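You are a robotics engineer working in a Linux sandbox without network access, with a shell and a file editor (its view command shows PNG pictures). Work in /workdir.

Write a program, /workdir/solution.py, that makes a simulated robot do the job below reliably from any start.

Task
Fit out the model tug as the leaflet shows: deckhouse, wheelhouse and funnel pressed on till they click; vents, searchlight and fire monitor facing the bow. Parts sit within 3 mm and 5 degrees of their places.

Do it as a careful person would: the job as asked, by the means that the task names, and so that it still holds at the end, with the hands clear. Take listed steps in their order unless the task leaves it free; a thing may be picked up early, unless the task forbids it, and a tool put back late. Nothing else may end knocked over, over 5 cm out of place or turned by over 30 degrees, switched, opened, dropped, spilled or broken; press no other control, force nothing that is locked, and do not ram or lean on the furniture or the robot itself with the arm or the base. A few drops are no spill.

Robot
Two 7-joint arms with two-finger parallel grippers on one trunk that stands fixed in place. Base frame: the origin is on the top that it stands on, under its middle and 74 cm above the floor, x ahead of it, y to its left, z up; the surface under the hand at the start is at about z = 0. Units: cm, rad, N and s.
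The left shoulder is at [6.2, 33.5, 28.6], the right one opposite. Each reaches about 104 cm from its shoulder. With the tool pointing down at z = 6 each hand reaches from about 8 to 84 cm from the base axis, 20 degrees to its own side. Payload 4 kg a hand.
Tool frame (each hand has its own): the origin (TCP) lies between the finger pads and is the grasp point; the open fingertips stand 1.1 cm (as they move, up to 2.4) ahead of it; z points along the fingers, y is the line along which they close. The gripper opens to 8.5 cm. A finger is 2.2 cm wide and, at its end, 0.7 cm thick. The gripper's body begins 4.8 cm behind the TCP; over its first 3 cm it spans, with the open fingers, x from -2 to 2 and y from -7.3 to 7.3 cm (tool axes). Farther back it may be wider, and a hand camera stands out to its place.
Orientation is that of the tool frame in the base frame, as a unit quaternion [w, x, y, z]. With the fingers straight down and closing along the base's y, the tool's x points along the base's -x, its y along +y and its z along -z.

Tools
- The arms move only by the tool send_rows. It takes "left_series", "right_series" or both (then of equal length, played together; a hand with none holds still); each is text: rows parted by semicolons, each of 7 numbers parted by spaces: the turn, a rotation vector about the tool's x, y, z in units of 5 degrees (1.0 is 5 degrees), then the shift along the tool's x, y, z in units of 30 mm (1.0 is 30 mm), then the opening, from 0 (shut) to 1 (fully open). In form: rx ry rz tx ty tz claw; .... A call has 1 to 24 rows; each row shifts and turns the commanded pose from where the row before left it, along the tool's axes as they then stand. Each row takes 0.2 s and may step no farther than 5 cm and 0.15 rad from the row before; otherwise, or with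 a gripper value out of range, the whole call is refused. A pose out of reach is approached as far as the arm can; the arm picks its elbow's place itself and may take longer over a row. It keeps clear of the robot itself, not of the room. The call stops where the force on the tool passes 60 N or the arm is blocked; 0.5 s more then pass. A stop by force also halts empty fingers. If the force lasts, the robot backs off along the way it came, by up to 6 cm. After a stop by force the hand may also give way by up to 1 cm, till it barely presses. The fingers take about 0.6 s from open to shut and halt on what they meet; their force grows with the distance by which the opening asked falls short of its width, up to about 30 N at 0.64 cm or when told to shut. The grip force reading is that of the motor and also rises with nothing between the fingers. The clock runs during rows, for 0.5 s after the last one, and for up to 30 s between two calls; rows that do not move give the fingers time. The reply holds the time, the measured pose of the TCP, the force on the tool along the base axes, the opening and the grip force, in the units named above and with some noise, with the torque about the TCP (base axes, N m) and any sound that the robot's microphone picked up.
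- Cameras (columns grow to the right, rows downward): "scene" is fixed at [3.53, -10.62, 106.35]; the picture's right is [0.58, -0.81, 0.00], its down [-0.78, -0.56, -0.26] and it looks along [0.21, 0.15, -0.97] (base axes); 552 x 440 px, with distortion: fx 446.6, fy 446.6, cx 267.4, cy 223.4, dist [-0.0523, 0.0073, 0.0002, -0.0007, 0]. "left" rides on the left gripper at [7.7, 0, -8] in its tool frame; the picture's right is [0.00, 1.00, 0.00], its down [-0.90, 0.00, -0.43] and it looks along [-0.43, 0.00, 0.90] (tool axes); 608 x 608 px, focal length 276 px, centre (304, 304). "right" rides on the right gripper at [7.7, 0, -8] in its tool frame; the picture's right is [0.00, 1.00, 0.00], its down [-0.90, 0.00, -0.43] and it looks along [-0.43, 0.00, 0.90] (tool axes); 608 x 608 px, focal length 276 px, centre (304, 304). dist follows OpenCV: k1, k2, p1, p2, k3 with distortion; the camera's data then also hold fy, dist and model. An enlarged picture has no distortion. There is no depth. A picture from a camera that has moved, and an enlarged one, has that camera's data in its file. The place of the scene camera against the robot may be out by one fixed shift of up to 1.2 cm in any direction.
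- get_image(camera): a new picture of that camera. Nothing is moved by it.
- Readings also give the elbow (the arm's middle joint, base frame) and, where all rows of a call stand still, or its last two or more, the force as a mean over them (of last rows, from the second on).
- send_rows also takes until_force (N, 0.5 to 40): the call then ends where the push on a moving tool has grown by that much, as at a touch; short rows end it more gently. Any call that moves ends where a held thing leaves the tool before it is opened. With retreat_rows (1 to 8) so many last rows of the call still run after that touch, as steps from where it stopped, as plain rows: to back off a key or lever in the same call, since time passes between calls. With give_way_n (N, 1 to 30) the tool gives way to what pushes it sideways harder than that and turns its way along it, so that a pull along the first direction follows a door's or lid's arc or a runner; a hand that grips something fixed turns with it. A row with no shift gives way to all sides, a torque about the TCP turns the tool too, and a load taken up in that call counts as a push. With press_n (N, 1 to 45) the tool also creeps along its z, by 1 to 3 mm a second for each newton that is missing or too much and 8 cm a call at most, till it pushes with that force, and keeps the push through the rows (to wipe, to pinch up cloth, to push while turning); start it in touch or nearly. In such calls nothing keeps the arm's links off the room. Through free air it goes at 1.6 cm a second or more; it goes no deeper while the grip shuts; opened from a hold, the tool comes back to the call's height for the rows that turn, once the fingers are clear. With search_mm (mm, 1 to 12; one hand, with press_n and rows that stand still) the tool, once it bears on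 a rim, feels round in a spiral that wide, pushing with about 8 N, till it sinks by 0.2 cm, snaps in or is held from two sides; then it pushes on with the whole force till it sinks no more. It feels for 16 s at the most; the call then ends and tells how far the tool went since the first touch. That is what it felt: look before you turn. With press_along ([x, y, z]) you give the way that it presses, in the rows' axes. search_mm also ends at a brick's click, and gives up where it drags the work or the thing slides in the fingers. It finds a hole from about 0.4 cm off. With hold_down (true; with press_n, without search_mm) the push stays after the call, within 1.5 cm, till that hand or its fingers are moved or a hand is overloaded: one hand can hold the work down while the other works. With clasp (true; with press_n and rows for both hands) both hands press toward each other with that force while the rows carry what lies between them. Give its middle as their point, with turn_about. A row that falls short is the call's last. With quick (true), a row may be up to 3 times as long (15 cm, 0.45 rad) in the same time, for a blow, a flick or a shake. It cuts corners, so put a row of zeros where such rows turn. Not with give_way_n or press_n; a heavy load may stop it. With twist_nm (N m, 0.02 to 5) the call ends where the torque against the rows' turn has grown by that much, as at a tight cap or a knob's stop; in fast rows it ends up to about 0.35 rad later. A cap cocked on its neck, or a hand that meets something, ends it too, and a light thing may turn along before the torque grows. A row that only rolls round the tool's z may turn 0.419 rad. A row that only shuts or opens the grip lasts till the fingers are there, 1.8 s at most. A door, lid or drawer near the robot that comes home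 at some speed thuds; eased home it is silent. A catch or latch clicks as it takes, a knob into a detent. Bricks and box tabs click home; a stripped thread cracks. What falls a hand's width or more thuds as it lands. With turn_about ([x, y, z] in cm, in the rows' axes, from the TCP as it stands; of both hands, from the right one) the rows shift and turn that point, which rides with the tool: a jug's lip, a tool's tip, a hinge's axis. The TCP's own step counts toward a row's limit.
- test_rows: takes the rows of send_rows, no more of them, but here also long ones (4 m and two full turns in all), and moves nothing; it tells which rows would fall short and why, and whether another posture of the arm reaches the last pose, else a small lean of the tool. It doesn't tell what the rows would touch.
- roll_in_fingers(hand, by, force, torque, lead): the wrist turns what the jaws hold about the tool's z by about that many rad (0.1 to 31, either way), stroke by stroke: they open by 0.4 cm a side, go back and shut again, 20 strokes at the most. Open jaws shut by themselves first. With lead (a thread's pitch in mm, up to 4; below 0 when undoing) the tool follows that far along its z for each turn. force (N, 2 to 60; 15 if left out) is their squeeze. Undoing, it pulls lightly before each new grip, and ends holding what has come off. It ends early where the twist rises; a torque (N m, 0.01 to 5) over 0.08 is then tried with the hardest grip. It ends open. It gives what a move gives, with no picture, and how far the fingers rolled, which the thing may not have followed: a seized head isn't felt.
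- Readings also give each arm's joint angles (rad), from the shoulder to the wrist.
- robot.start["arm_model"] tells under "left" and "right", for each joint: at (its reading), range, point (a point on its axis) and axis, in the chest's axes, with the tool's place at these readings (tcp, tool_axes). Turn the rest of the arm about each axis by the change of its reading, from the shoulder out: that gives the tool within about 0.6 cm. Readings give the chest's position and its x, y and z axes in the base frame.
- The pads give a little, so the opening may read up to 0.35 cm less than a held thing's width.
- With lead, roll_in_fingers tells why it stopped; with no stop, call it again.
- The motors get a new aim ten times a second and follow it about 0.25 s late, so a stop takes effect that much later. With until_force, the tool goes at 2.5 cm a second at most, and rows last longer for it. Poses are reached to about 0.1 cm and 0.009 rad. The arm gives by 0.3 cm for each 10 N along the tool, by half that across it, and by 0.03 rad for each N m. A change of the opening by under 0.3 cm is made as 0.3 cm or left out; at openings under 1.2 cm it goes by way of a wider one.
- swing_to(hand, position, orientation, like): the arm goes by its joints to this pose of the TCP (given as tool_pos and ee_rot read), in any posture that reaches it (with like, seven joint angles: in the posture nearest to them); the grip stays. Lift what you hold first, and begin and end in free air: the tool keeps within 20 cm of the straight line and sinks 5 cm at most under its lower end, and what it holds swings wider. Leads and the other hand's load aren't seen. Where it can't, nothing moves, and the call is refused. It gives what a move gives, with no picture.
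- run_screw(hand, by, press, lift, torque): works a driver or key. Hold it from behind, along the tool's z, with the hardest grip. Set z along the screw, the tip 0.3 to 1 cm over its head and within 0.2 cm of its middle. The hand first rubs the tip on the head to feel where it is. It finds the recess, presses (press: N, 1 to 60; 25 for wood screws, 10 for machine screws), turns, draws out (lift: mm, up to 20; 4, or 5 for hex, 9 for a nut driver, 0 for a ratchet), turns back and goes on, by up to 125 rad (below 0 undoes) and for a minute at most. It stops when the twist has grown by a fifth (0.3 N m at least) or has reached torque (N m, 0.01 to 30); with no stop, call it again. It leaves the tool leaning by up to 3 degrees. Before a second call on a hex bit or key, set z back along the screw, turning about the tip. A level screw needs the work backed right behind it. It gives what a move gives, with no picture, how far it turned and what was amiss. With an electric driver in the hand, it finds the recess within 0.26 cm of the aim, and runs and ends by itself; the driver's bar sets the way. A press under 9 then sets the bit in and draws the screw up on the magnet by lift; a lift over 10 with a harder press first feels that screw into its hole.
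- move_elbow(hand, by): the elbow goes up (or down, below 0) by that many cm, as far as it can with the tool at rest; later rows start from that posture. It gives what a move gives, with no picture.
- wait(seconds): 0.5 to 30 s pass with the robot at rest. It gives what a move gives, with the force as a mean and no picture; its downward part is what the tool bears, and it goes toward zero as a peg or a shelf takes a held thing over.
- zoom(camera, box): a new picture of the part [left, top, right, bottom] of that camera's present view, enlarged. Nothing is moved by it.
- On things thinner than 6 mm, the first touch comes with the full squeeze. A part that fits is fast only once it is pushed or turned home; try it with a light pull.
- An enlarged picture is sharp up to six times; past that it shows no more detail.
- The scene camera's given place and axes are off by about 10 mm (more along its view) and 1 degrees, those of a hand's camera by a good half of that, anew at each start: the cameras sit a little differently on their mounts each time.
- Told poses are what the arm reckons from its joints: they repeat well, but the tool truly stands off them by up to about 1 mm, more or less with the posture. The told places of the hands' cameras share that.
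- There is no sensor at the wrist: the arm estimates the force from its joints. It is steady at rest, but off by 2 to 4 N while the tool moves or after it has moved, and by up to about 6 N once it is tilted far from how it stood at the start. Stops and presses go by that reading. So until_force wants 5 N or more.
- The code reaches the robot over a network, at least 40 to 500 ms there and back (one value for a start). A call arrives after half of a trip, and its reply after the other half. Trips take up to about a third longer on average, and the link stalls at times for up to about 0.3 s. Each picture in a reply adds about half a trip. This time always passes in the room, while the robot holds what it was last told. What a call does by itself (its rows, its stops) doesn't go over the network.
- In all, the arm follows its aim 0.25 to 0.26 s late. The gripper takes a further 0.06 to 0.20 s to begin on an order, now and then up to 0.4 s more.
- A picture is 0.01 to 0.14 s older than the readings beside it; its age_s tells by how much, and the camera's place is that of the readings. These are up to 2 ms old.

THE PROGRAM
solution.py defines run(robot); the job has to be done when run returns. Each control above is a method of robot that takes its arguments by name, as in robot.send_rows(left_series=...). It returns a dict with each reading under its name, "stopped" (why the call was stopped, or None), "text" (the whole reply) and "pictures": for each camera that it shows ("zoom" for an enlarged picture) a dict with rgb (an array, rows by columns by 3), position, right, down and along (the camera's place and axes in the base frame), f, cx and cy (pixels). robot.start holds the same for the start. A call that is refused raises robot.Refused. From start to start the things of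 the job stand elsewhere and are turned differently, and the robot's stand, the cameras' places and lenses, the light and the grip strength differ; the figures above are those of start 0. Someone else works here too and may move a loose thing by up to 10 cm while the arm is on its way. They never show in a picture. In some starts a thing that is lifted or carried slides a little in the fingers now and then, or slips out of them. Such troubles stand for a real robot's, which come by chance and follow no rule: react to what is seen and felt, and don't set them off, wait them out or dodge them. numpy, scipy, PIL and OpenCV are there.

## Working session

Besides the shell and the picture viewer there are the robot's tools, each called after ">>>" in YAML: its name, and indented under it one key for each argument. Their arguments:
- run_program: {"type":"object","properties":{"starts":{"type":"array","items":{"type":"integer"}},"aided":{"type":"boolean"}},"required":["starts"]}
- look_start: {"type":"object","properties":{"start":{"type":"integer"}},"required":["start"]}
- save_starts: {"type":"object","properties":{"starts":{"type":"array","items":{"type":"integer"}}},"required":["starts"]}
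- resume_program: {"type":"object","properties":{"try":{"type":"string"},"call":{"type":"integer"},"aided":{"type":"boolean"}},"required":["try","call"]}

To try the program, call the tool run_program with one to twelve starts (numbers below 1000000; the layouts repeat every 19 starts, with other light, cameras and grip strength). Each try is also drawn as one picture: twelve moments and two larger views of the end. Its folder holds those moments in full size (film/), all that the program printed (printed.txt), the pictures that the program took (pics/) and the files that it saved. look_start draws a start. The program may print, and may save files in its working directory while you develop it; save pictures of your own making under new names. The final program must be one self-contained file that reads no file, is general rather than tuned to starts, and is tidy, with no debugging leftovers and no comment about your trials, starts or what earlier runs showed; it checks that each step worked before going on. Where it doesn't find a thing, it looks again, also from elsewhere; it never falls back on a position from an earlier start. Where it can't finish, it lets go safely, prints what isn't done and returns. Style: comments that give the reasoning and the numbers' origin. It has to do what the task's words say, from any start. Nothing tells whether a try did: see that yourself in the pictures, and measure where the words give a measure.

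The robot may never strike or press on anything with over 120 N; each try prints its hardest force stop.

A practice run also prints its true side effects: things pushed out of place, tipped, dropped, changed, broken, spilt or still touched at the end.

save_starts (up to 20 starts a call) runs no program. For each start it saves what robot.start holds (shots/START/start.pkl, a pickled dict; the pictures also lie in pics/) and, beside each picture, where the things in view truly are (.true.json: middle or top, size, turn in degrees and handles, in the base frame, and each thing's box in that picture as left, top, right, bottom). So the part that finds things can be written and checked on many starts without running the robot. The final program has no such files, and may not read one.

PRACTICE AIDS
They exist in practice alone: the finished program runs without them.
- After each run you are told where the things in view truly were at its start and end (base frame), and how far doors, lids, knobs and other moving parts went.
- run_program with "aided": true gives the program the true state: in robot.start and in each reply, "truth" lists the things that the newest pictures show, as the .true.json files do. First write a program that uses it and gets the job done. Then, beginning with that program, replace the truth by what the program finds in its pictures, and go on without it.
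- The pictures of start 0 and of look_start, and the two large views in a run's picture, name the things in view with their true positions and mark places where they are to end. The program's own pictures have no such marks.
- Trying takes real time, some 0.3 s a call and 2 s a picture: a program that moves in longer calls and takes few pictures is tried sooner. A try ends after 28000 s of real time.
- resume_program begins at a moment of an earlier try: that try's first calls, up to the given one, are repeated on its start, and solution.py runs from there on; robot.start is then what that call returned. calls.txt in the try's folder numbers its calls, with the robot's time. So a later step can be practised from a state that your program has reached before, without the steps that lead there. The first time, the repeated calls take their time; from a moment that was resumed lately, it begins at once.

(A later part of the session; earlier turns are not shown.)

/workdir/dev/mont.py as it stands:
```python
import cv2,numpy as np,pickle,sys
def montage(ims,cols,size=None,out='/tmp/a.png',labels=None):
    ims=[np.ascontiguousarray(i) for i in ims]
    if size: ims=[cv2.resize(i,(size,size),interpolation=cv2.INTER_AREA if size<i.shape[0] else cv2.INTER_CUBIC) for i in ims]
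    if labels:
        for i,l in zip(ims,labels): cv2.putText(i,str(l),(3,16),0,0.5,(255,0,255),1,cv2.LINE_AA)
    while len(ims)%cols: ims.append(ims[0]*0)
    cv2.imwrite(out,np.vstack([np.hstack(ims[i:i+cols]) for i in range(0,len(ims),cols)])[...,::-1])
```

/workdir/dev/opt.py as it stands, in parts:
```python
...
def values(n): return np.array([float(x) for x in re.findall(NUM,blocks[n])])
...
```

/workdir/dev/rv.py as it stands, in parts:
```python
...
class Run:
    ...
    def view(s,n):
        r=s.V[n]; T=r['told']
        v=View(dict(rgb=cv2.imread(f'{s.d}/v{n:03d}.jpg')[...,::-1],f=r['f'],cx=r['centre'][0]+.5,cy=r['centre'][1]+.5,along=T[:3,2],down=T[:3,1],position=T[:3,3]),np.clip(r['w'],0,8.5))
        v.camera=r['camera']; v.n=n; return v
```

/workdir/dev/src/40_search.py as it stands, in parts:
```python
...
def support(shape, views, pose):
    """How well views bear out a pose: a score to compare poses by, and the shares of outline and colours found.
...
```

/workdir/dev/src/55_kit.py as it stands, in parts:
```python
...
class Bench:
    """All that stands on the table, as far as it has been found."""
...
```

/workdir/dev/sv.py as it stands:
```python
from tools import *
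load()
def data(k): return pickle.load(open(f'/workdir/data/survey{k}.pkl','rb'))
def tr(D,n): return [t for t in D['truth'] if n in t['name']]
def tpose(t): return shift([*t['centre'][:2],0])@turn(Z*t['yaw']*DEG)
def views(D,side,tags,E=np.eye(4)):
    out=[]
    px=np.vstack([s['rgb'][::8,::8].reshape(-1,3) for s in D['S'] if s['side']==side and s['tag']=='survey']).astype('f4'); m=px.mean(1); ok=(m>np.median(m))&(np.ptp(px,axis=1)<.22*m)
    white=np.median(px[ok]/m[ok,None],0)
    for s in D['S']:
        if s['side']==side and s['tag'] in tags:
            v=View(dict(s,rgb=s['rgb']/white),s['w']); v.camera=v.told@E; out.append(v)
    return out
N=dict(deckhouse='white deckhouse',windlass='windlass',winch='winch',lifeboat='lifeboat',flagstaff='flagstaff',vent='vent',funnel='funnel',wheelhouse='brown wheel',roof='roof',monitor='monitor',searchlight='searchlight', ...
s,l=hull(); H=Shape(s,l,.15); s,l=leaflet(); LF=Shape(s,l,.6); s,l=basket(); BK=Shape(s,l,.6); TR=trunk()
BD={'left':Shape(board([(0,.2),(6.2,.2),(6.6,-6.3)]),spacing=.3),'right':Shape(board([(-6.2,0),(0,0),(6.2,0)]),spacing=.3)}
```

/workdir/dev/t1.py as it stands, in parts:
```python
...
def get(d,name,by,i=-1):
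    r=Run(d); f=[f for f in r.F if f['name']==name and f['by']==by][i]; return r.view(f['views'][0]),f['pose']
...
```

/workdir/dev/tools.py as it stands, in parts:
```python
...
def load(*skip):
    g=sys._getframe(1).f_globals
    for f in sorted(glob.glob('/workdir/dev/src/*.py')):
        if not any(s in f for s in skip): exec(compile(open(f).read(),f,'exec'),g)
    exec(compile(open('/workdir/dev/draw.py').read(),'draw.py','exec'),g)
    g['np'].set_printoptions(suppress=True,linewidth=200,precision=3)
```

```bash
cd /workdir/dev; cat src/20_models.py; cat rv.py p1.py s1.py; ls ../runs; ls ../shots | head -50
```

```text
# ---------------------------------------------------------------- the kit and what stands round it
# The measures were taken from enlarged pictures. Each part's frame has its origin in the middle of
# its underside, and x to the bow once the part is fitted.

# How red and how yellow a colour is for its lightness, how far off that may be, and the range of
# its lightness as a share of the picture's.
COLOURS = {"white": (0.03, 0.05, 0.2, 0.4, 9), "grey": (0.06, 0.11, 0.17, 0.4, 9), "black": (0, 0.05, 0.35, 0.01, 0.5),
           "brown": (0.5, 0.5, 0.28, 0.1, 1.3), "orange": (0.7, 0.65, 0.35, 0.1, 9), "red": (1.05, 0.62, 0.58, 0.05, 9),
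           "yellow": (0.35, 0.76, 0.28, 0.1, 9), "brass": (0.35, 0.72, 0.3, 0.05, 9), "green": (-0.5, 0.16, 0.33, 0.05, 9),
           "blue": (-0.18, -0.52, 0.42, 0.05, 9), "rope": (0.16, 0.3, 0.2, 0.2, 9), "deck": (-0.3, 0.05, 0.16, 0.1, 9),
           "wood": (0.17, 0.32, 0.15, 0.3, 9)}
COLOUR_NAMES = list(COLOURS)
DECK = 6.2  # the deck's height over the table
BOARD = 0.9  # the thickness of the boards


def peg(x, y, z, radius, height, colour="brass"):
    """All pegs end in the same cone."""
    return colour, turned([(radius, 0), (radius, height - 0.24), (radius - 0.11, height)], (x, y, z))


def deckhouse():
    side = [("brown", box((-2.39, -1.51), (2.2, 2.33), (-0.06, 1.98))),
            ("orange", turned([(0.43, 2.2), (0.43, 2.4)], (-0.6, 0, 1.27), Y))]
    for x in (-4.79, -3.39, 0.6, 2, 3.39, 4.79):
        side += [("brass", turned([(0.31, 2.2), (0.31, 2.33)], (x, 0, 1.38), Y, 12)),
                 ("black", turned([(0.2, 2.2), (0.2, 2.35)], (x, 0, 1.4), Y, 12))]
    return [("white", box(5.9, 2.32, (0, 2.4))), ("grey", box(5.89, 2.3, (2.3, 2.4))),
            peg(-4.88, 1.39, 2.4, 0.24, 0.81), peg(-4.88, -1.39, 2.4, 0.25, 0.8), peg(-1.99, 0, 2.4, 0.39, 0.8),
            peg(0.9, 0, 2.4, 0.29, 0.8), peg(2.89, 0, 2.4, 0.34, 0.81), peg(4.88, 0, 2.4, 0.24, 0.81)] + both_sides(side)


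def windlass():
    profile = [(0.51, 0.6), (0.27, 0.8), (0.51, 1.01), (0.38, 1.09), (0.17, 1.19), (0.39, 1.5)]
    side = [("black", turned(pair, (0, 0, 1.49), Y, 12)) for pair in zip(profile, profile[1:])]
    return [("green", box(0.98, 1.48, (0, 0.97))), ("green", box(0.5, 0.4, (0.9, 2.02), 0.24)),
            ("black", rod((0, -0.6, 1.5), (0, 0.6, 1.5), 0.19, 12))] + both_sides(side)


def winch():
    side = [("blue", turned([(0.9, 1.1), (0.9, 1.3)], (0, 0, 1.9), Y)),
            ("blue", box(0.5, (1.33, 1.62), (0.7, 2.1), 0.12))]
    return [("blue", box(1.29, 1.79, (0, 0.98))), ("rope", rod((0, -1.2, 1.9), (0, 1.2, 1.9), 0.7)),
            ("blue", turned([(0.2, -1.66), (0.2, 1.66)], (0, 0, 1.9), Y, 12))] + both_sides(side)


def lifeboat():
    # Frames from the middle to one end: y, half beam, and the heights of keel, gunwale and cover.
    frames = [(0, 1.01, 0.61, 1.67, 1.82), (1, 0.89, 0.68, 1.67, 1.87), (1.68, 0.61, 0.88, 1.66, 1.9),
              (2.29, 0.2, 1.07, 1.67, 1.9), (2.5, 0.04, 1.23, 1.66, 2.04)]
    frames += [(-y, *rest) for y, *rest in frames[1:]]
    arc = np.linspace(0, np.pi, 9)
    planking = [(b * np.cos(a), y, g - (g - k) * np.sin(a)) for y, b, k, g, _ in frames for a in arc]
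    cover = [(b * np.cos(a), y, g + (c - g) * np.sin(a)) for y, b, _, g, c in frames for a in arc]
    return [("brown", box(0.68, 1.38, (0, 0.95))), ("orange", np.array(planking)), ("white", np.array(cover))]


def flagstaff():
    return [("white", turned([(0.54, 0), (0.54, 1.3), (0.16, 1.5)])),
            ("white", turned([(0.15, 1.3), (0.12, 5.2)], sides=12)),
            ("white", turned([(0.21, 5.28), (0.11, 5.48)], sides=12)),
            ("blue", box((-1.9, -0.05), 0.03, (3.78, 5.1))), ("white", box((-1.35, -0.65), 0.06, (4.21, 4.7)))]


def vent():
    cowl = [(0.05, -0.6), (0.35, -0.48), (0.57, -0.2), (0.67, 0.27), (0.75, 0.7)]
    mouth = {"at": (0, 0, 2.44), "axis": X}
    return [("white", rod((0, 0, 0), (0, 0, 0.21), 0.58)), ("white", rod((0, 0, 0.05), (0, 0, 2.45), 0.5)),
            ("white", turned(cowl, **mouth)), ("red", turned([(0.69, 0.6), (0.72, 0.71)], **mouth))]


def funnel():
    bands = [("yellow", 0, 0.15, 1.37), ("yellow", 0.05, 2.6, 1.3), ("blue", 2.6, 3.4, 1.3),
             ("black", 3.4, 4.4, 1.3), ("black", 4.3, 4.52, 1.37)]
    return [(colour, rod(low * Z, high * Z, radius)) for colour, low, high, radius in bands]


def wheelhouse():
    side = [("white", box((-1.62, -0.75), (1.8, 1.94), (0.11, 2.14))),
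            ("black", box((-0.44, 0.45), (1.8, 1.92), (1.22, 2.1))), ("black", box((0.66, 1.55), (1.8, 1.92), (1.22, 2.1))),
            ("black", box((1.8, 1.92), (0.69, 1.62), (1.22, 2.09)))]
    return [("brown", box(1.9, 1.9, (0, 2.39), 0.1)), ("black", box((1.8, 1.92), 0.46, (1.2, 2.05))),
            peg(-0.89, 0, 2.4, 0.35, 0.61), peg(0.91, 0, 2.4, 0.25, 0.6)] + both_sides(side)


def roof():
    return [("white", box(2.21, 2.21, (0, 1), 0.23)),
            ("red", box((0.3, 1.22), (2.1, 2.23), (0.2, 0.78))), ("green", box((0.23, 1.21), (-2.22, -2.1), (0.11, 0.78))),
            peg(0.31, 1.19, 1.0, 0.25, 0.81), peg(0.3, -1.21, 1.0, 0.25, 0.81)]


def monitor():
    barrel = {"at": (0, 0, 1.62), "axis": (1, 0, 0.46), "sides": 16}
    return [("red", turned([(0.55, 0), (0.55, 1.02), (0.22, 1.38)])), ("red", rod((0, 0, 1.2), (0, 0, 1.7), 0.28, 12)),
            ("red", turned([(0.35, -0.43), (0.36, 0.39), (0.16, 0.83)], **barrel)),
            ("red", turned([(0.23, 0.45), (0.18, 1.52)], **barrel)),
            ("brass", turned([(0.23, 1.5), (0.15, 1.81)], **barrel))]


def searchlight():
    drum = {"at": (0, 0, 1.8), "axis": X}
    return [("brass", turned([(0.55, 0), (0.55, 1), (0.19, 1.11)])), ("brass", rod((0, 0, 1), (0, 0, 1.4), 0.25, 12)),
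            ("brass", turned([(0.3, -0.65), (0.6, -0.4), (0.6, 0.6)], **drum)),
            ("brass", turned([(0.65, 0.52), (0.65, 0.65)], **drum)),
            ("white", turned([(0.55, 0.6), (0.55, 0.655), (0.3, 0.71), (0.05, 0.73)], **drum))]


def mast():
    side = [("white", turned([(0.18, 7.3), (0.17, 7.7)], (0, 1.9, 0), sides=12)),
            ("black", rod((0, 1.79, 7.34), (0, 0.09, 9.14), 0.03, 10))]
    return [("yellow", turned([(0.64, 0), (0.64, 2), (0.31, 2.38)])),
            ("yellow", turned([(0.32, 2.2), (0.26, 6), (0.2, 9.58), (0.1, 10.02)], sides=16)),
            ("white", turned([(0.36, 5.61), (0.33, 6.18)], sides=16)),
            ("yellow", rod((0, -2.11, 7.22), (0, 2.11, 7.21), 0.12, 12))] + both_sides(side)


def hull():
    # The rail's outer top edge on the port side, from stern to bow.
    rail = np.array([(-15.02, 0.1, 6.88), (-14.97, 0.9, 6.87), (-14.72, 1.65, 6.93), (-14.3, 2.34, 6.88), (-13.6, 2.91, 6.84),
                     (-12.6, 3.4, 6.83), (-11.2, 3.82, 6.82), (-9.6, 4.07, 6.81), (-7.8, 4.19, 6.79), (-4, 4.21, 6.78),
                     (0, 4.21, 6.88), (3, 4.21, 6.98), (5, 4.13, 7.04), (7, 3.88, 7.14), (8.8, 3.49, 7.26),
                     (10.5, 2.95, 7.38), (11.9, 2.35, 7.47), (13.1, 1.69, 7.56), (14.1, 0.97, 7.63), (14.96, 0.2, 7.69)])
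    inward = unit(np.cross(np.gradient(rail, axis=0), Z))
    inner, scupper = rail + 0.21 * inward, (rail + 0.08 * inward) * [1, 1, 0] + DECK * Z
    strips = np.stack([rail, inner, scupper, scupper - 0.1 * inward], 1)
    side = [(None, strips[i:i + 2].reshape(-1, 3)) for i in range(len(rail) - 1)]
    side += [peg(-11.3, 0.9, DECK, 0.24, 0.71), peg(-7.9, 1.1, DECK, 0.24, 0.7), peg(10.1, 0.7, DECK, 0.24, 0.72)]
    for x, y in ((-8.9, 3.53), (-8.4, 3.56), (7.51, 3.18), (8.01, 3.08)):
        side += [("black", turned([(r, low), (r, high)], (x, y, DECK), sides=12))
                 for r, low, high in ((0.15, 0, 0.6), (0.21, 0.6, 0.68))]
    deck = np.vstack([scupper, scupper * [1, -1, 1]])
    body = np.vstack([deck * [1.005, 1.02, 0.99], deck * [0.97, 1.02, 0.7], deck * [0.8, 0.5, 0.3]])
    solids = [("deck", np.vstack([deck, deck * [0.9, 0.9, 0.9]])), (None, body), (None, box(12.5, 5.0, (0, 1.6))),
              peg(-3.6, 0, DECK, 0.39, 0.85), peg(4.4, 0, DECK, 0.29, 0.86), peg(-13.9, 0, DECK, 0.24, 0.86)] + both_sides(side)
    lines = [rail, inner, rail - 0.11 * Z]
    return solids, lines + [line * [1, -1, 1] for line in lines]


def label():
    return [("white", box(3.5, (-10.75, -9.55), (0.8, BOARD)))]


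def board(pegs):
    """It goes on below the table, so that nothing can be thought to lie under it."""
    return ([("wood", box(9.97, 10.97, (0, BOARD - 0.02))), (None, box(9.9, 10.9, (-3, 0.8)))] + label()
            + [peg(x, y, BOARD, 0.25, 0.7, "wood") for x, y in pegs])


def leaflet():
    """It leans back on a stand. From over the table only its lowest row of pictures is seen."""
    def on_sheet(*points):
        return np.array([(across, -9.65 + 0.579 * up, 0.816 * up) for across, up in points])

    def sheet(top):
        corners = on_sheet((-21, 0.3), (21, 0.3), (21, top), (-21, top))
        return np.vstack([corners, corners + (0, 0.4, -0.25)])

    ruling = [on_sheet((x, 1.2), (x, 9.6)) for x in (-20, -12, -4, 4, 12, 20)] + [on_sheet((-20, 1.2), (20, 1.2))]
    stand = np.vstack([box(20.8, 9, (0, 0)), box(20.8, (3, 3), (15, 15))])
    return [("white", sheet(9.6)), (None, sheet(31.8)), (None, stand)], ruling


def basket():
    arc = (np.arange(21) + 0.5) * np.pi / 10
    rim = np.column_stack([np.sign(np.cos(arc)) * 19 + 3.5 * np.cos(arc), np.sign(np.sin(arc)) * 10.7 + 3.5 * np.sin(arc),
                           np.full(21, 8.6)])
    washing = rim * [0.85, 0.7, 1.55]
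    wall = ("white", np.vstack([box(19, (13.7, 14.2), (8.6, 8.62)), box(19, (13, 13.5), (0, 0))]))
    return both_sides([wall]) + [(None, np.vstack([rim, rim * [0.97, 0.95, 0], washing]))], [rim]
import glob,pickle,sys,os
exec('\n'.join(open(f).read() for f in sorted(glob.glob('/workdir/dev/src/*.py'))))
exec(open('/workdir/dev/draw.py').read())
from mont import montage
np.set_printoptions(suppress=True,linewidth=220,precision=2)
class Run:
    def __init__(s,d):
        s.d=d if '/' in d else '/workdir/runs/'+d; s.R=pickle.load(open(s.d+'/rec.pkl','rb'))
        s.V={r['n']:r for r in s.R if r['kind']=='view'}; s.F=[r for r in s.R if r['kind']=='fit']
    def view(s,n):
        r=s.V[n]; T=r['told']
        v=View(dict(rgb=cv2.imread(f'{s.d}/v{n:03d}.jpg')[...,::-1],f=r['f'],cx=r['centre'][0]+.5,cy=r['centre'][1]+.5,along=T[:3,2],down=T[:3,1],position=T[:3,3]),np.clip(r['w'],0,8.5))
        v.camera=r['camera']; v.n=n; return v
from sv import *
C=pickle.load(open('cal19.pkl','rb')); F=pickle.load(open('furn.pkl','rb'))
class R: start=pickle.load(open(glob.glob('/workdir/shots/*/start.pkl')[0],'rb'))
Arm.reaches=lambda s,p:True
arms={s:Arm(R,s) for s in ('left','right')}
b=Bench()
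def setup(k):
    b.hull.pose=C[k,'left'][1]; b.leaflet.pose=F[k,'left','leaf']; b.basket.pose=F[k,'left','basket']
    for s in arms: b.boards[s].pose=F[k,s,'board']; arms[s].pose=upright_tool((31,25*arms[s].sign,22),0)
    f=pickle.load(open(f'/workdir/data/found{k}.pkl','rb'))
    for p in b.parts:
        i=[i for i,x in enumerate(f) if x[0] in p.name][0]; T=f.pop(i)[2]; p.aboard=None
        c=apply(T,p.shape.centre); Rm=T[:3,:3]
        if angle(T[:3,2],Z)<6*DEG: Rm=(tip_onto(T[:3,2],Z)@T)[:3,:3]
        p.pose=resting(p.shape,Rm[None],c,[0 if apply(T,p.shape.corners)[:,2].min()<.45 else .9])[0]
if __name__=='__main__':
  for k in map(int,sys.argv[1:]):
    setup(k); line=f'{k}: '; t0=time.time()
    for p in b.parts:
        line+=f'{p.name[:5]}'
        for it in range(4):
            arm=arms['left' if p.centre[1]>0 else 'right']; t1=time.time()
            m=plan(b,arm,p); tl=angle(p.pose[:3,2],Z)/DEG
            if tl>5: line+=f'<{tl:.0f}>'
            if m is None: line+=' NONE!!'; break
            ax='xyz'[np.abs(m.grip.tool[:3,1]).argmax()]+'~'*int(np.abs(m.grip.tool[:3,1]).max()<.99)
            line+=f'({ax}{lean(p.pose@m.grip.tool)/DEG:.0f},{lean(m.target@m.grip.tool)/DEG:.0f}'+{1.5:'',.9:'t',.5:'T'}[m.spare]+(f" d{d:.1f}" if (d:=apply(m.target,p.shape.corners)[:,2].min()%.88)>.05 and d<.87 and not m.final else '')+(f' {time.time()-t1:.0f}s' if time.time()-t1>8 else '')+')'
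            p.pose=m.target if m.final else resting(p.shape,m.target[None,:3,:3],apply(m.target,p.shape.centre),[.9*(b.heights(p)[b.cells(m.target[None,:3,3])][0]>.5)])[0]
            if m.final: break
        p.aboard=p.seats[0]; b.move_ship(b.hull.pose); line+=' '
    print(line.replace('0,0)',')'),f'{time.time()-t0:.0f}s',flush=True)
from sv import *
C=pickle.load(open('cal19.pkl','rb')); F=pickle.load(open('furn.pkl','rb'))
SH={n:Shape(globals()[n]()) for n in N}
order={'left':'deckhouse winch funnel lifeboat flagstaff vent vent'.split(),'right':'wheelhouse windlass monitor mast roof searchlight'.split()}
for k in map(int,sys.argv[1:]):
    D=data(k); t0=time.time(); line=f'{k}: '; out=[]
    for side,sg in (('left',1),('right',-1)):
        V=views(D,side,('survey',),C[k,side][0])
        for v,c in zip(V,pickle.load(open('cams.pkl','rb'))[k,side]): v.camera=c
        things=[(H,C[k,side][1]),(LF,F[k,side,'leaf']),(BK,F[k,'left','basket']),(TR,np.eye(4)),(Shape(label(),spacing=.3),F[k,side,'board'])]
        for n in order[side]:
            sh=SH[n]
            for v in V: v.stage(things)
            spots=likely_spots(sh,V,np.array([32,27.*sg,1.8]),24,7)
            P=search(sh,V,spots,[(BD[side],F[k,side,'board'],BOARD)],6)
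            P=[settle(sh,V,p,[.2,.2,.2,.1,.1,.1],[.3,.2]) for p in P]
            sup=[support(sh,V,p) for p in P]; j=np.argmax([s[0] for s in sup]); p=P[j]
            c=apply(p,sh.centre); t=min(tr(D,N[n]),key=lambda t:norm(c-t['centre']))
            ds=[norm((s-t['centre'])[:2])/sh.radius for s in spots]; i=np.argmax(np.array(ds)<.9)
            sym=2 if n in 'windlass winch lifeboat mast' else 1
            dy=0 if n=='funnel' else round(wrapped(sym*(np.arctan2(p[1,0],p[0,0])-t['yaw']*DEG))/DEG/sym); dt=round(angle(p[:3,2],Z)/DEG)-t['tilt']
            if i>2 or min(sup[j][1:])<.42 or norm(c-t['centre'])>.5 or abs(dt)>10 or abs(dy)>15: line+=f'{n[:4]}{i}:{sup[j][1]*100:.0f}/{sup[j][2]*100:.0f} '
            if norm(c-t['centre'])>.5 or abs(dt)>10 or abs(dy)>15: line+=f"[{(c-t['centre']).round(1)} t{t['tilt']}{dt:+} y{dy} d{min(ds):.1f}] "
            things=things+[(sh if n!='vent' else Shape(vent()),p)]; out.append((n,side,p))
    pickle.dump(out,open(f'/workdir/data/found{k}.pkl','wb'))
    print(line,f'{time.time()-t0:.0f}s',flush=True)
002_start0
003_start7
005_start11
005_start15
006_start0
006_start5
007_start0
008_start190
008_start191
008_start192
008_start193
008_start194
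008_start195
008_start196
008_start197
008_start198
008_start199
008_start200
008_start201
009_start202
009_start203
009_start204
009_start205
009_start206
009_start207
009_start208
010_start13
010_start9
011_start13
011_start9
012_start9
0
1
10
1000
11
12
13
14
15
16
17
18
19
2
20
3
38
4
5
6
7
8
9
```

```bash
cd /workdir/dev; cat t1.py t2.py opt2.py sv.py; ls ../runs/011_start9 | head -30; python3 -c "
import pickle
s=pickle.load(open('../shots/0/start.pkl','rb')); print(s.keys()); print(s.get('text','')[:600])"
```

```text
from rv import *
B=Bench(); S={t.name:t.shape for t in B.parts}
ims=[];lab=[]
def get(d,name,by,i=-1):
    r=Run(d); f=[f for f in r.F if f['name']==name and f['by']==by][i]; return r.view(f['views'][0]),f['pose']
v,T=get('011_start13','searchlight','pick'); e=apply(inv(T),v.camera[:3,3]); w=unit(np.cross(e-(0,0,1.8),X)); w*=np.sign(w[2]); ims.append(rectify(v,T,X,w,(0,0,1.8),(-1,1),(-1,1),560,.1))
v,T=get('011_start9','port vent','pick'); e=apply(inv(T),v.camera[:3,3]); w=unit(np.cross(e-(0,0,2.4),X)); w*=np.sign(w[2]); ims.append(rectify(v,T,X,w,(0,0,2.43),(-1,1),(-1,1),560,.1))
v,T=get('011_start13','funnel','pick'); ims.append(rectify(v,T,X,Y,(0,0,4.6),(-1.6,1.6),(-1.6,1.6),560,.2))
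r=Run('011_start13')
for n,name in ((142,'funnel'),(142,'searchlight'),(54,'winch')):
    v=r.view(n); ims.append(overlay(v,[(S[name],r.V[n]['things'][name])],size=560,n=0 if name=='searchlight' else 200,pad=1.6 if name=='searchlight' else 1.1))
montage(ims,3)
from p1 import *
K=pickle.load(open('cams.pkl','rb')); print(list(K)[:3])
ims=[];lab=[]
for k,n in [(0,'windlass'),(0,'winch'),(3,'port vent'),(4,'funnel'),(5,'funnel'),(5,'mast'),(18,'mast'),(8,'fire monitor'),(11,'winch'),(15,'winch'),(15,'fire monitor'),(16,'fire monitor'),(18,'winch'),(18,'port vent'),(14,'port vent')]:
    setup(k); p=[q for q in b.parts if q.name==n][0]; side='left' if p.centre[1]>0 else 'right'
    V=views(data(k),side,['survey'])
    for v,c in zip(V,K[k,side]): v.camera=c
    v=min(V,key=lambda v:norm((v.camera[:3,3]-p.centre)[:2]))
    R=7; ims.append(rectify(v,np.eye(4),-Y,X,(0,0,p.centre[2]),(-p.centre[1]-R,-p.centre[1]+R),(p.centre[0]-R,p.centre[0]+R),330,50)); lab.append(f'{k} {n} {p.centre.round(0)}')
montage(ims,5,labels=lab)
from opt import *
FN={'port vent':'vent','starboard vent':'vent','fire monitor':'monitor'}
def groups_of(n,runs,most=5):
    G=[]
    for d in runs:
        r=Run(d); last=None; seen=set()
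        for f in r.F:
            if FN.get(f['name'],f['name'])!=n: continue
            if f['by']=='find_part': last=f
            if f['by']=='pick' and f['ev'][1]>.6 and f['name'] not in seen and f['pose'][2,2]>.9999:
                seen.add(f['name']); G.append([f['pose'],[r.view(i) for i in last['views']+f['views']]])
    return G[:most]
if __name__=='__main__':
    ims=[]
    for n in sys.argv[2:]:
        G=groups_of(n,sorted(glob.glob('/workdir/runs/'+sys.argv[1])),8); v=optimise(n,G); print(len(G),values(n),'\n ',v); pickle.dump(v,open(f'/tmp/{n}.pkl','wb'))
from tools import *
load()
def data(k): return pickle.load(open(f'/workdir/data/survey{k}.pkl','rb'))
def tr(D,n): return [t for t in D['truth'] if n in t['name']]
def tpose(t): return shift([*t['centre'][:2],0])@turn(Z*t['yaw']*DEG)
def views(D,side,tags,E=np.eye(4)):
    out=[]
    px=np.vstack([s['rgb'][::8,::8].reshape(-1,3) for s in D['S'] if s['side']==side and s['tag']=='survey']).astype('f4'); m=px.mean(1); ok=(m>np.median(m))&(np.ptp(px,axis=1)<.22*m)
    white=np.median(px[ok]/m[ok,None],0)
    for s in D['S']:
        if s['side']==side and s['tag'] in tags:
            v=View(dict(s,rgb=s['rgb']/white),s['w']); v.camera=v.told@E; out.append(v)
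    return out
N=dict(deckhouse='white deckhouse',windlass='windlass',winch='winch',lifeboat='lifeboat',flagstaff='flagstaff',vent='vent',funnel='funnel',wheelhouse='brown wheel',roof='roof',monitor='monitor',searchlight='searchlight',mast='mast')
s,l=hull(); H=Shape(s,l,.15); s,l=leaflet(); LF=Shape(s,l,.6); s,l=basket(); BK=Shape(s,l,.6); TR=trunk()
BD={'left':Shape(board([(0,.2),(6.2,.2),(6.6,-6.3)]),spacing=.3),'right':Shape(board([(-6.2,0),(0,0),(6.2,0)]),spacing=.3)}
calls.txt
film
film.png
log.txt
printed.txt
rec.pkl
solution.py
v000.jpg
v001.jpg
v002.jpg
v003.jpg
v004.jpg
v005.jpg
v006.jpg
v007.jpg
v008.jpg
v009.jpg
v010.jpg
v011.jpg
v012.jpg
v013.jpg
v014.jpg
v015.jpg
v016.jpg
v017.jpg
v018.jpg
v019.jpg
v020.jpg
v021.jpg
v022.jpg
dict_keys(['stopped', 'text', 'time_s', 'left_tool_pos', 'left_ee_rot', 'left_ft_force', 'left_torque', 'left_grip_width', 'left_grasp_force', 'left_joint angles', 'left_elbow', 'right_tool_pos', 'right_ee_rot', 'right_ft_force', 'right_torque', 'right_grip_width', 'right_grasp_force', 'right_joint angles', 'right_elbow', 'chest position', 'chest axes', 'pictures', 'arm_model'])
time_s: 0.0
left_tool_pos: [36.25, 10.2, 32.89]
left_ee_rot: [0.0, -0.001, 1.0, 0.001]
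left_ft_force: [0.0, 0.0, 0.0]
left_torque: [0.0, 0.0, 0.0]
left_grip_width: 8.53
left_grasp_force: 0.1
left_joint angles: [0.29, 0.197, -0.435, 1.588, 0.086, 1.375, 2.405]
left_elbow: [13.79, 31.32, 69.91]
right_tool_pos: [47.12, -27.12, 31.2]
right_ee_rot: [-0.002, 0.001, 1.0, 0.002]
right_ft_force: [0.0, 0.0, 0.0]
right_torque: [0.0, 0.0, 0.0]
right_grip_width: 8.53
right_grasp_force: 0.1
right_joint angles: [-0.653, 0.576, -1.328, 1.508, 0.553, 1.494, 2.459]
right_elbow: [23.2, -47.41, 64.2]
chest positi
```

View /workdir/runs/011_start13/film.png

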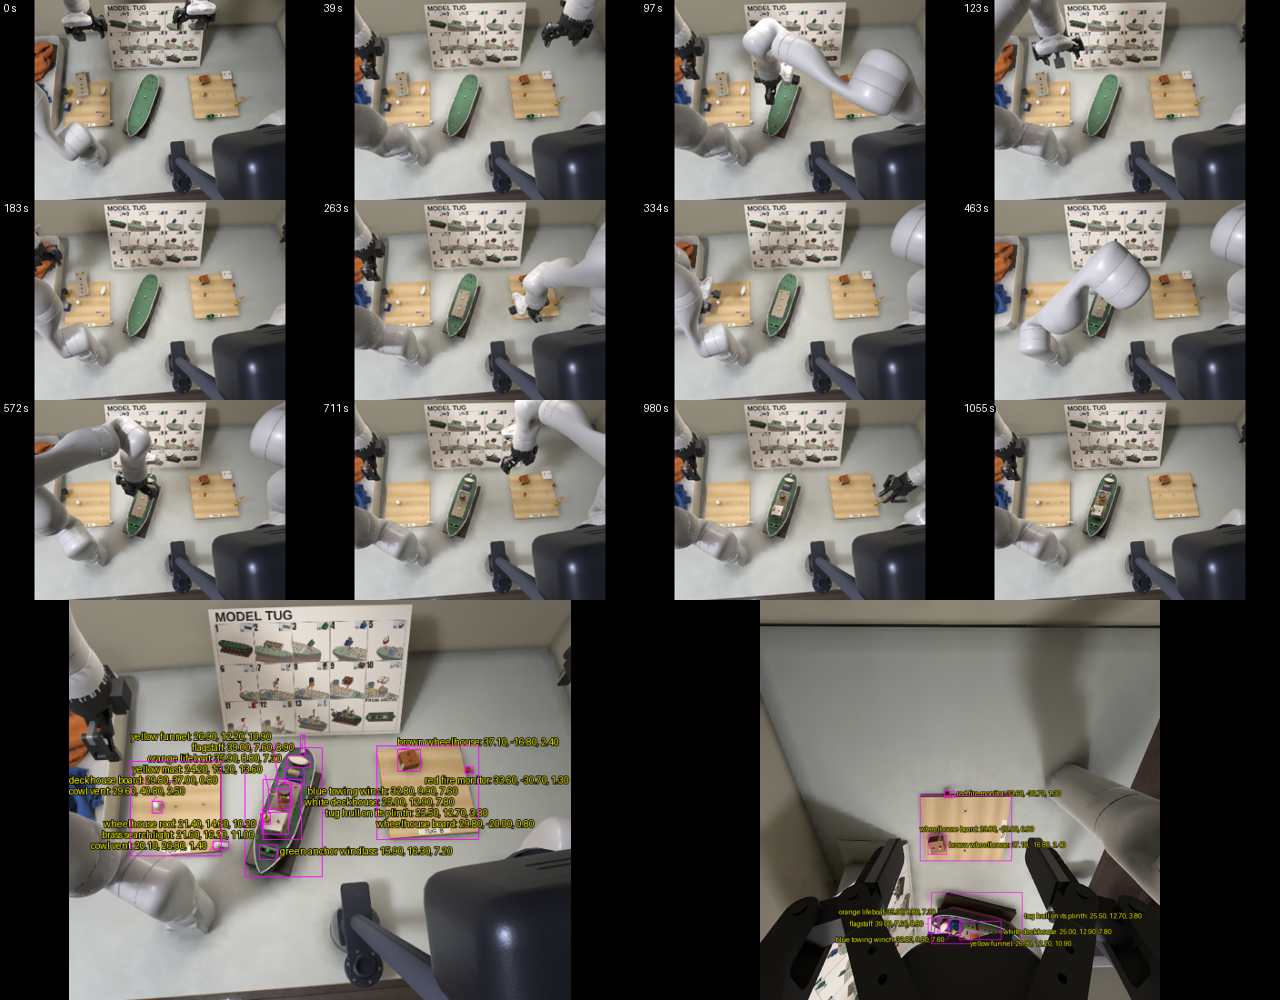

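```bash
cd /workdir/runs; grep -v "go trim" 011_start13/log.txt | sed 's/The joints allow.*//; s/the joints allow.*//' | cut -c1-190 | sed -n 1,110p
```

```text
  SWING right [ 0.   -0.09 -0.24  1.97 -0.02  1.26  2.91] [-0.25 -0.11 -0.    1.92 -0.    1.33 -1.32]
  SWING left [-1.36  0.26 -1.86  2.    0.27  1.22  2.53] [-0.25 -0.11  0.    1.92  0.    1.33 -1.32]
  support get_bearings hull v[0, 1, 2, 3, 4, 5, 6] [76.39  0.76  0.95]
  likeliest find_part wheelhouse v[0, 1, 2, 3] [8.41 0.74 0.8 ] c=[ 37.1  -16.75   2.37] tilt 0 yaw 11 low 0.85
  likeliest find_part roof v[0, 1, 2, 3] [13.22  0.73  0.97] c=[ 39.18 -28.09   1.75] tilt 1 yaw 2 low 0.80
  likeliest find_part windlass v[0, 1, 2, 3] [6.03 0.46 0.85] c=[ 19.16 -16.67   1.94] tilt 1 yaw -170 low 0.91
  likeliest find_part mast v[0, 1, 2, 3] [11.32  0.68  0.81] c=[ 23.97 -29.39   5.92] tilt 0 yaw -168 low 0.91
  likeliest find_part searchlight v[0, 1, 2, 3] [3.43 0.66 0.78] c=[ 29.46 -15.77   2.11] tilt 1 yaw -28 low 0.90
  likeliest find_part fire monitor v[0, 1, 2, 3] [3.99 0.67 0.88] c=[ 33.56 -30.68   1.32] tilt 0 yaw -176 low 0.06
  support get_bearings hull v[7, 8, 9, 10, 11, 12, 13] [115.9    0.75   0.95]
  likeliest find_part deckhouse v[7, 8, 9, 10] [61.79  0.77  0.95] c=[39.19 39.79  2.53] tilt 1 yaw -171 low 0.82
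  likeliest find_part winch v[7, 8, 9, 10] [11.99  0.65  0.9 ] c=[28.45 45.96  2.26] tilt 0 yaw -99 low 0.85
  likeliest find_part funnel v[7, 8, 9, 10] [13.39  0.78  0.89] c=[34.67 46.44  3.26] tilt 0 yaw -25 low 1.00
  likeliest find_part lifeboat v[7, 8, 9, 10] [15.58  0.81  0.94] c=[35.06 29.92  1.96] tilt 2 yaw -104 low 0.90
  likeliest find_part flagstaff v[7, 8, 9, 10] [6.51 0.69 0.82] c=[23.56 31.1   3.66] tilt 0 yaw -90 low 0.92
  likeliest find_part port vent v[7, 8, 9, 10] [3.27 0.59 0.88] c=[29.55 40.76  2.53] tilt 1 yaw 25 low 0.94
  likeliest find_part starboard vent v[7, 8, 9, 10] [3.06 0.54 0.94] c=[19.99 26.29  1.61] tilt 1 yaw 109 low 0.02
  likeliest find_part deckhouse v[14, 15] [70.83  0.8   0.96] c=[39.2  39.76  2.57] tilt 1 yaw -171 low 0.90
PLAN deckhouse left 4s at 270s final=True w=4.80 y=[0. 1. 0.] tip=[0.  0.  0.8] lean 0->0 spare 1.5 take=[39.19 39.76  3.88] leave=[24.83 12.65  9.12]
  support pick deckhouse v[16] [49.32  0.86  0.94]
   go pick t=190 {'until_force': 8} p=[39.2  39.84  3.77] F=[-0.  0.  1.] w=6.34 left joints allow a turn about the tool's z of: [4.189, -4.363]
   go grip t=195 {} p=[39.26 39.75  3.91] F=[-0. -1.  1.] w=4.8 left joints allow a turn about the tool's z of: [4.189, -4.363]
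  support check_grip deckhouse v[17] [29.78  0.88  0.86]
  grip change [ 0.02  0.02 -0.08] [-0.3 -0.2  0.2]
  support check_grip deckhouse v[18] [-17.82   0.87   0.66]
  grip change [ 0.01 -0.01 -0.06] [ 0.3  0.5 -0. ]
  ship change [ 0.01  0.02 -0.  ] [-0.01 -0.01  0.01]
  support check_grip deckhouse v[19] [6.56 0.89 0.75]
  grip change [ 0.  0. -0.] [-0. -0.  0.]
  ship change [-0.02 -0.01  0.01] [-0.01 -0.01 -0.02]
   go fit_on t=211 {'until_force': 6} p=[24.84 12.63  9.95] F=[ 3. -2.  1.] w=4.8 left joints allow a turn about the tool's z of: [5.236, -4.189] stopped in row 3 (left hand): the force on t
   go fit_on t=219 {'press_n': 10, 'search_mm': 4} p=[25.02 12.87  9.37] F=[ 3. -0.  3.] w=4.83 left joints allow a turn about the tool's z of: [5.236, -4.014] the left tool went since the f
   go fit_on t=222 {'press_n': 28} p=[25.04 12.87  9.2 ] F=[ 2.  6. 26.] w=4.83 left joints allow a turn about the tool's z of: [4.887, -4.014] heard: snap
   go let_go t=223 {} p=[25.04 12.87  9.2 ] F=[ 1.  4. 26.] w=4.83 left joints allow a turn about the tool's z of: [4.887, -4.014]
   go grip t=224 {} p=[25.03 12.88  9.19] F=[-0.  1.  3.] w=5.41 left joints allow a turn about the tool's z of: [5.236, -4.014]
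   go let_go t=226 {} p=[24.97 12.83 12.01] F=[-1. -1.  2.] w=5.41 left joints allow a turn about the tool's z of: [5.236, -4.189]
  ship change [ 0.1   0.12 -0.01] [-0.01 -0.02  0.57]
  SEATED deckhouse [-0.03 -0.07  0.15] [ 0.7 -0.1  0.9]
  likeliest find_part windlass v[22, 23] [14.84  0.68  0.85] c=[ 19.2  -16.69   2.03] tilt 0 yaw -170 low 1.02
PLAN windlass right 4s at 341s final=True w=1.96 y=[-1.  0.  0.] tip=[-0.   -0.35  0.35] lean 8->8 spare 1.5 take=[ 19.05 -16.04   3.61] leave=[16.15 16.98  8.9 ]
  support pick windlass v[24] [16.3   0.85  0.85]
   go pick t=257 {'until_force': 8} p=[ 19.08 -16.2    3.54] F=[-0. -1. -1.] w=3.39 right joints allow a turn about the tool's z of: [4.887, -3.84]
   go grip t=261 {} p=[ 19.15 -16.13   3.68] F=[-0. -2. -1.] w=1.98 right joints allow a turn about the tool's z of: [3.142, -3.84]
  support check_grip windlass v[25] [16.77  0.88  0.88]
  grip change [ 0.04  0.   -0.07] [-0.3  0.2 -0.2]
  support check_grip windlass v[26] [16.1   0.88  0.84]
  grip change [ 0.01  0.   -0.01] [-0.2  0.   0.1]
  ship change [ 0.   -0.03 -0.01] [0.02 0.01 0.34]
  support check_grip windlass v[27] [14.18  0.84  0.75]
  grip change [ 0.02 -0.   -0.02] [ 0.   0.1 -0.1]
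  ship change [ 0.01 -0.01  0.  ] [0.   0.01 0.23]
   go fit_on t=276 {'until_force': 6} p=[16.09 16.81  8.98] F=[1. 0. 0.] w=1.98 right joints allow a turn about the tool's z of: [0.873, -4.014] stopped in row 11 (right hand): the force on 
   go fit_on t=278 {'press_n': 9} p=[16.1  16.82  8.98] F=[ 0. -1.  9.] w=1.98 right joints allow a turn about the tool's z of: [0.873, -4.014]
   go let_go t=279 {} p=[16.1  16.83  8.98] F=[ 0. -1.  9.] w=1.98 right joints allow a turn about the tool's z of: [0.873, -4.014]
   go grip t=281 {} p=[16.09 16.81  8.97] F=[ 1. -0. -0.] w=2.56 right joints allow a turn about the tool's z of: [0.873, -4.014]
   go let_go t=282 {} p=[16.26 17.18 11.25] F=[ 0. -1. -2.] w=2.56 right joints allow a turn about the tool's z of: [0.873, -3.84]
  ship change [0.   0.04 0.03] [-0.02 -0.03  0.2 ]
  SEATED windlass [0.03 0.01 0.1 ] [-0.2  0.1 -0.2]
  likeliest find_part winch v[30, 31] [14.12  0.74  0.9 ] c=[28.49 45.9   2.4 ] tilt 0 yaw -99 low 0.99
PLAN winch left 2s at 397s final=True w=3.56 y=[ 0. -1.  0.] tip=[0.8 0.  0.4] lean 0->0 spare 1.5 take=[28.33 45.08  3.58] leave=[33.48  9.67  8.91]
  support pick winch v[32] [11.05  0.69  0.91]
   go pick t=315 {'until_force': 8} p=[28.4  45.21  2.98] F=[0. 0. 1.] w=5.12 left joints allow a turn about the tool's z of: [2.269, -6.283] stopped in row 7 (left hand): the force on the t
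   go grip t=316 {} p=[28.4  45.21  2.98] F=[1. 0. 0.] w=6.11 left joints allow a turn about the tool's z of: [2.269, -6.283]
  likeliest find_part winch v[33, 34] [14.94  0.76  0.89] c=[28.48 45.89  2.39] tilt 1 yaw -99 low 0.97
PLAN winch left 2s at 418s final=True w=3.56 y=[ 0. -1.  0.] tip=[0.8 0.  0.4] lean 0->0 spare 1.5 take=[28.32 45.08  3.58] leave=[33.48  9.67  8.91]
  support pick winch v[35] [10.37  0.67  0.91]
   go pick t=338 {'until_force': 8} p=[28.4  45.04  3.58] F=[-1. -1.  3.] w=5.12 left joints allow a turn about the tool's z of: [2.269, -6.283]
   go grip t=341 {} p=[28.41 45.15  3.58] F=[ 0. -1.  0.] w=3.58 left joints allow a turn about the tool's z of: [2.269, -6.283]
  support check_grip winch v[36] [10.97  0.66  0.93]
  grip change [-0.07  0.01 -0.01] [-0.1  2.1  0.1]
  support check_grip winch v[37] [9.88 0.67 0.89]
  grip change [-0.01  0.    0.01] [0.2 0.3 0. ]
  ship change [ 0.   -0.02 -0.  ] [-0.01  0.01 -0.08]
  support check_grip winch v[38] [9.71 0.68 0.88]
  grip change [-0.01  0.    0.01] [-0.1  0.9 -0.3]
  ship change [-0.01 -0.03  0.02] [0.   0.01 0.29]
   go fit_on t=360 {'until_force': 6} p=[33.58  9.61  8.87] F=[-0. -1.  3.] w=3.58 left joints allow a turn about the tool's z of: [4.538, -4.014] stopped in row 10 (left hand): the force on
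   go fit_on t=362 {'press_n': 9} p=[33.59  9.61  8.87] F=[-1. -1.  8.] w=3.58 left joints allow a turn about the tool's z of: [4.538, -4.014]
   go let_go t=363 {} p=[33.58  9.6   8.87] F=[-1. -1.  9.] w=3.58 left joints allow a turn about the tool's z of: [4.538, -4.014]
   go grip t=364 {} p=[33.58  9.6   8.86] F=[-1. -2.  3.] w=4.19 left joints allow a turn about the tool's z of: [4.538, -4.014]
   go let_go t=366 {} p=[33.8   9.56 12.13] F=[-1. -0.  0.] w=4.19 left joints allow a turn about the tool's z of: [4.538, -4.014]
  ship change [0.03 0.01 0.02] [-0.01  0.04 -0.14]
  SEATED winch [0.03 0.   0.06] [-0.   0.3  0.1]
  likeliest find_part lifeboat v[41, 42] [18.04  0.85  0.96] c=[35.09 29.9   2.08] tilt 0 yaw 76 low 1.06
PLAN lifeboat left 8s at 477s final=True w=5.00 y=[ 0. -1.  0.] tip=[0.  0.  0.9] lean 0->0 spare 1.5 take=[35.06 29.9   3.89] leave=[35.95  8.71  9.25]
  support pick lifeboat v[43] [20.08  0.89  0.96]
   go pick t=390 {'until_force': 8} p=[35.06 29.83  3.63] F=[-0.  1.  3.] w=6.53 left joints allow a turn about the tool's z of: [5.76, -2.967]
   go grip t=395 {} p=[35.19 29.82  3.93] F=[-1. -1.  2.] w=4.99 left joints allow a turn about the tool's z of: [5.76, -2.967]
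  support check_grip lifeboat v[44] [17.29  0.93  0.8 ]
  grip change [ 0.06  0.02 -0.12] [-0.1  0.2  0.3]
  support check_grip lifeboat v[45] [17.02  0.93  0.78]
  grip change [ 0.02  0.   -0.03] [-0.1  0.  -0.1]
  ship change [-0.01 -0.01 -0.02] [-0.01  0.02 -0.02]
  support check_grip lifeboat v[46] [16.54  0.93  0.76]
  grip change [ 0.01  0.   -0.01] [-0.2  0.1 -0.2]
  ship change [0.   0.01 0.  ] [0.01 0.02 0.22]
   go fit_on t=411 {'until_force': 6} p=[35.87  8.78  9.19] F=[ 2. -0.  2.] w=4.99 left joints allow a turn about the tool's z of: [4.538, -3.84] stopped in row 10 (left hand): the force on 
   go fit_on t=413 {'press_n': 9} p=[35.87  8.77  9.19] F=[1. 1. 9.] w=4.99 left joints allow a turn about the tool's z of: [4.538, -3.84]
   go let_go t=414 {} p=[35.88  8.77  9.19] F=[1. 1. 9.] w=4.99 left joints allow a turn about the tool's z of: [4.538, -3.84]
   go grip t=416 {} p=[35.87  8.78  9.19] F=[ 2. -0.  1.] w=5.7 left joints allow a turn about the tool's z of: [4.538, -3.84]
   go let_go t=417 {} p=[35.9   8.79 11.18] F=[ 1. -3.  2.] w=5.7 left joints allow a turn about the tool's z of: [4.538, -3.84]
  ship change [-0.01  0.    0.  ] [-0.    0.02 -0.21]
  SEATED lifeboat [-0.01  0.02  0.09] [-0.1  0.1  0.1]
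  likeliest find_part flagstaff v[49, 50] [9.81 0.84 0.83] c=[23.61 31.1   3.77] tilt 0 yaw -90 low 1.03
PLAN flagstaff left 3s at 527s final=True w=1.08 y=[0. 1. 0.] tip=[-0.6   0.    0.94] lean 32->32 spare 1.5 take=[23.57 29.76  3.87] leave=[37.75  8.03  9.22]
  support pick flagstaff v[51] [8.21 0.89 0.95]
   go pick t=439 {'until_force': 8} p=[23.53 29.7   3.64] F=[ 1. -2.  2.] w=2.59 left joints allow a turn about the tool's z of: [6.283, -2.269]
   go grip t=444 {} p=[23.55 29.75  3.87] F=[ 1. -1. -1.] w=1.12 left joints allow a turn about the tool's z of: [6.283, -2.269]
  support check_grip flagstaff v[52] [7.93 0.87 0.64]
  grip change [ 0.05 -0.   -0.04] [-0.4  0.1 -0.5]
```

```bash
cd /workdir/dev; cat > e1.py <<'EOF'
from rv import *
from collections import defaultdict
B=Bench()
def stage(r,n):
    V=r.V[n]
    for t in [*B.boards.values(),*B.parts,B.hull,B.leaflet,B.basket]: t.pose=V['things'].get(t.name)
    for p in B.parts: p.aboard=p.seats[0] if p.name in V['fitted'] else None
TH={t.name:t for t in B.parts+[B.hull]}
if __name__=='__main__':
  out=defaultdict(list)
  for d in sys.argv[1:]:
    r=Run(d)
    for f in r.F:
        stage(r,f['views'][-1]); V=[r.view(n) for n in f['views']]; t=TH[f['name']]
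        B.stage(V,t); e=support(t.shape,V,f['pose'])
        out[f['by']+str(len(V)),f['name']].append(f"{e[1]*100:.0f}/{e[2]*100:.0f}")
  for by in sorted({k[0] for k in out}):
    print(by,'|',' | '.join(k[1][:6]+' '+' '.join(v[:6]) for k,v in out.items() if k[0]==by))
EOF
OMP_NUM_THREADS=1 python3 e1.py 011_start9 011_start13
```

```text
check_grip1 | deckho 83/88 85/85 86/87 87/86 87/65 87/75 | windla 83/64 77/82 77/80 87/88 86/85 80/76 | winch 51/92 48/90 58/90 49/91 52/86 53/88 | lifebo 68/79 84/89 86/88 86/88 89/91 88/89 | flagst 77/30 78/27 82/64 75/61 84/60 | port v 79/64 84/88 81/90 | funnel 78/90 77/91 78/87 | roof 88/87 91/94 90/95 | search 82/68 86/75 87/74 | mast 68/68 63/75 65/72
find_part2 | deckho 81/95 84/96 | windla 73/83 70/86 | winch 58/91 61/90 67/89 69/90 | lifebo 81/96 84/94 | flagst 73/78 73/79 66/77 26/77 68/94 78/83 | port v 74/77 77/69 79/69 80/70 77/69 | starbo 8/87 1/89 2/92 2/91 2/89 62/95 | funnel 76/67 77/67 76/67 78/69 72/57 | wheelh 86/74 86/72 85/73 87/73 86/91 85/90 | roof 77/95 79/95 79/95 79/95 90/99 89/99 | fire m 84/94 84/94 83/93 82/94 75/86 77/86 | search 77/88 77/89 77/90 76/87 69/84 | mast 75/86 73/84 75/85 74/85 77/84 75/84
find_part4 | wheelh 13/72 8/51 | roof 8/84 7/83 | windla 11/40 11/40 1/5 1/5 35/85 35/85 | mast 8/30 6/38 | search 4/40 6/40 | fire m 6/32 9/33 | deckho 8/85 5/84 | winch 11/48 9/38 | funnel 3/49 4/62 | lifebo 5/77 4/65 | flagst 2/44 4/47 | port v 4/49 2/51 | starbo 0/77 0/77 11/91 11/91 9/92 4/80
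get_bearings7 | hull 28/91 34/89 37/91 35/90
pick1 | deckho 87/91 82/94 | windla 83/66 83/85 | winch 51/91 54/95 53/91 55/88 | lifebo 87/95 83/97 | flagst 78/69 81/73 82/68 87/95 | port v 78/79 84/96 85/96 84/96 85/96 | starbo 2/93 79/90 77/90 75/90 71/79 | funnel 80/81 79/61 80/66 79/71 79/70 | wheelh 97/59 95/59 96/60 96/59 96/94 95/94 | roof 90/92 90/92 90/92 89/92 96/98 95/98 | search 88/90 89/91 85/92 88/91 89/79 | mast 62/84 64/86 64/85 66/84 81/92 81/91
seated2 | deckho 83/84 83/85 | windla 75/81 76/70 | winch 57/94 57/90 | lifebo 91/89 93/88 | port v 78/90 | flagst 88/92 | funnel 72/90 | roof 35/84 | search 13/30 | mast 76/90
see_ship1 | hull 66/48 47/44 55/90 73/83 80/91 74/91
see_ship2 | hull 60/81 79/95 73/85 60/87 57/77 41/83
```

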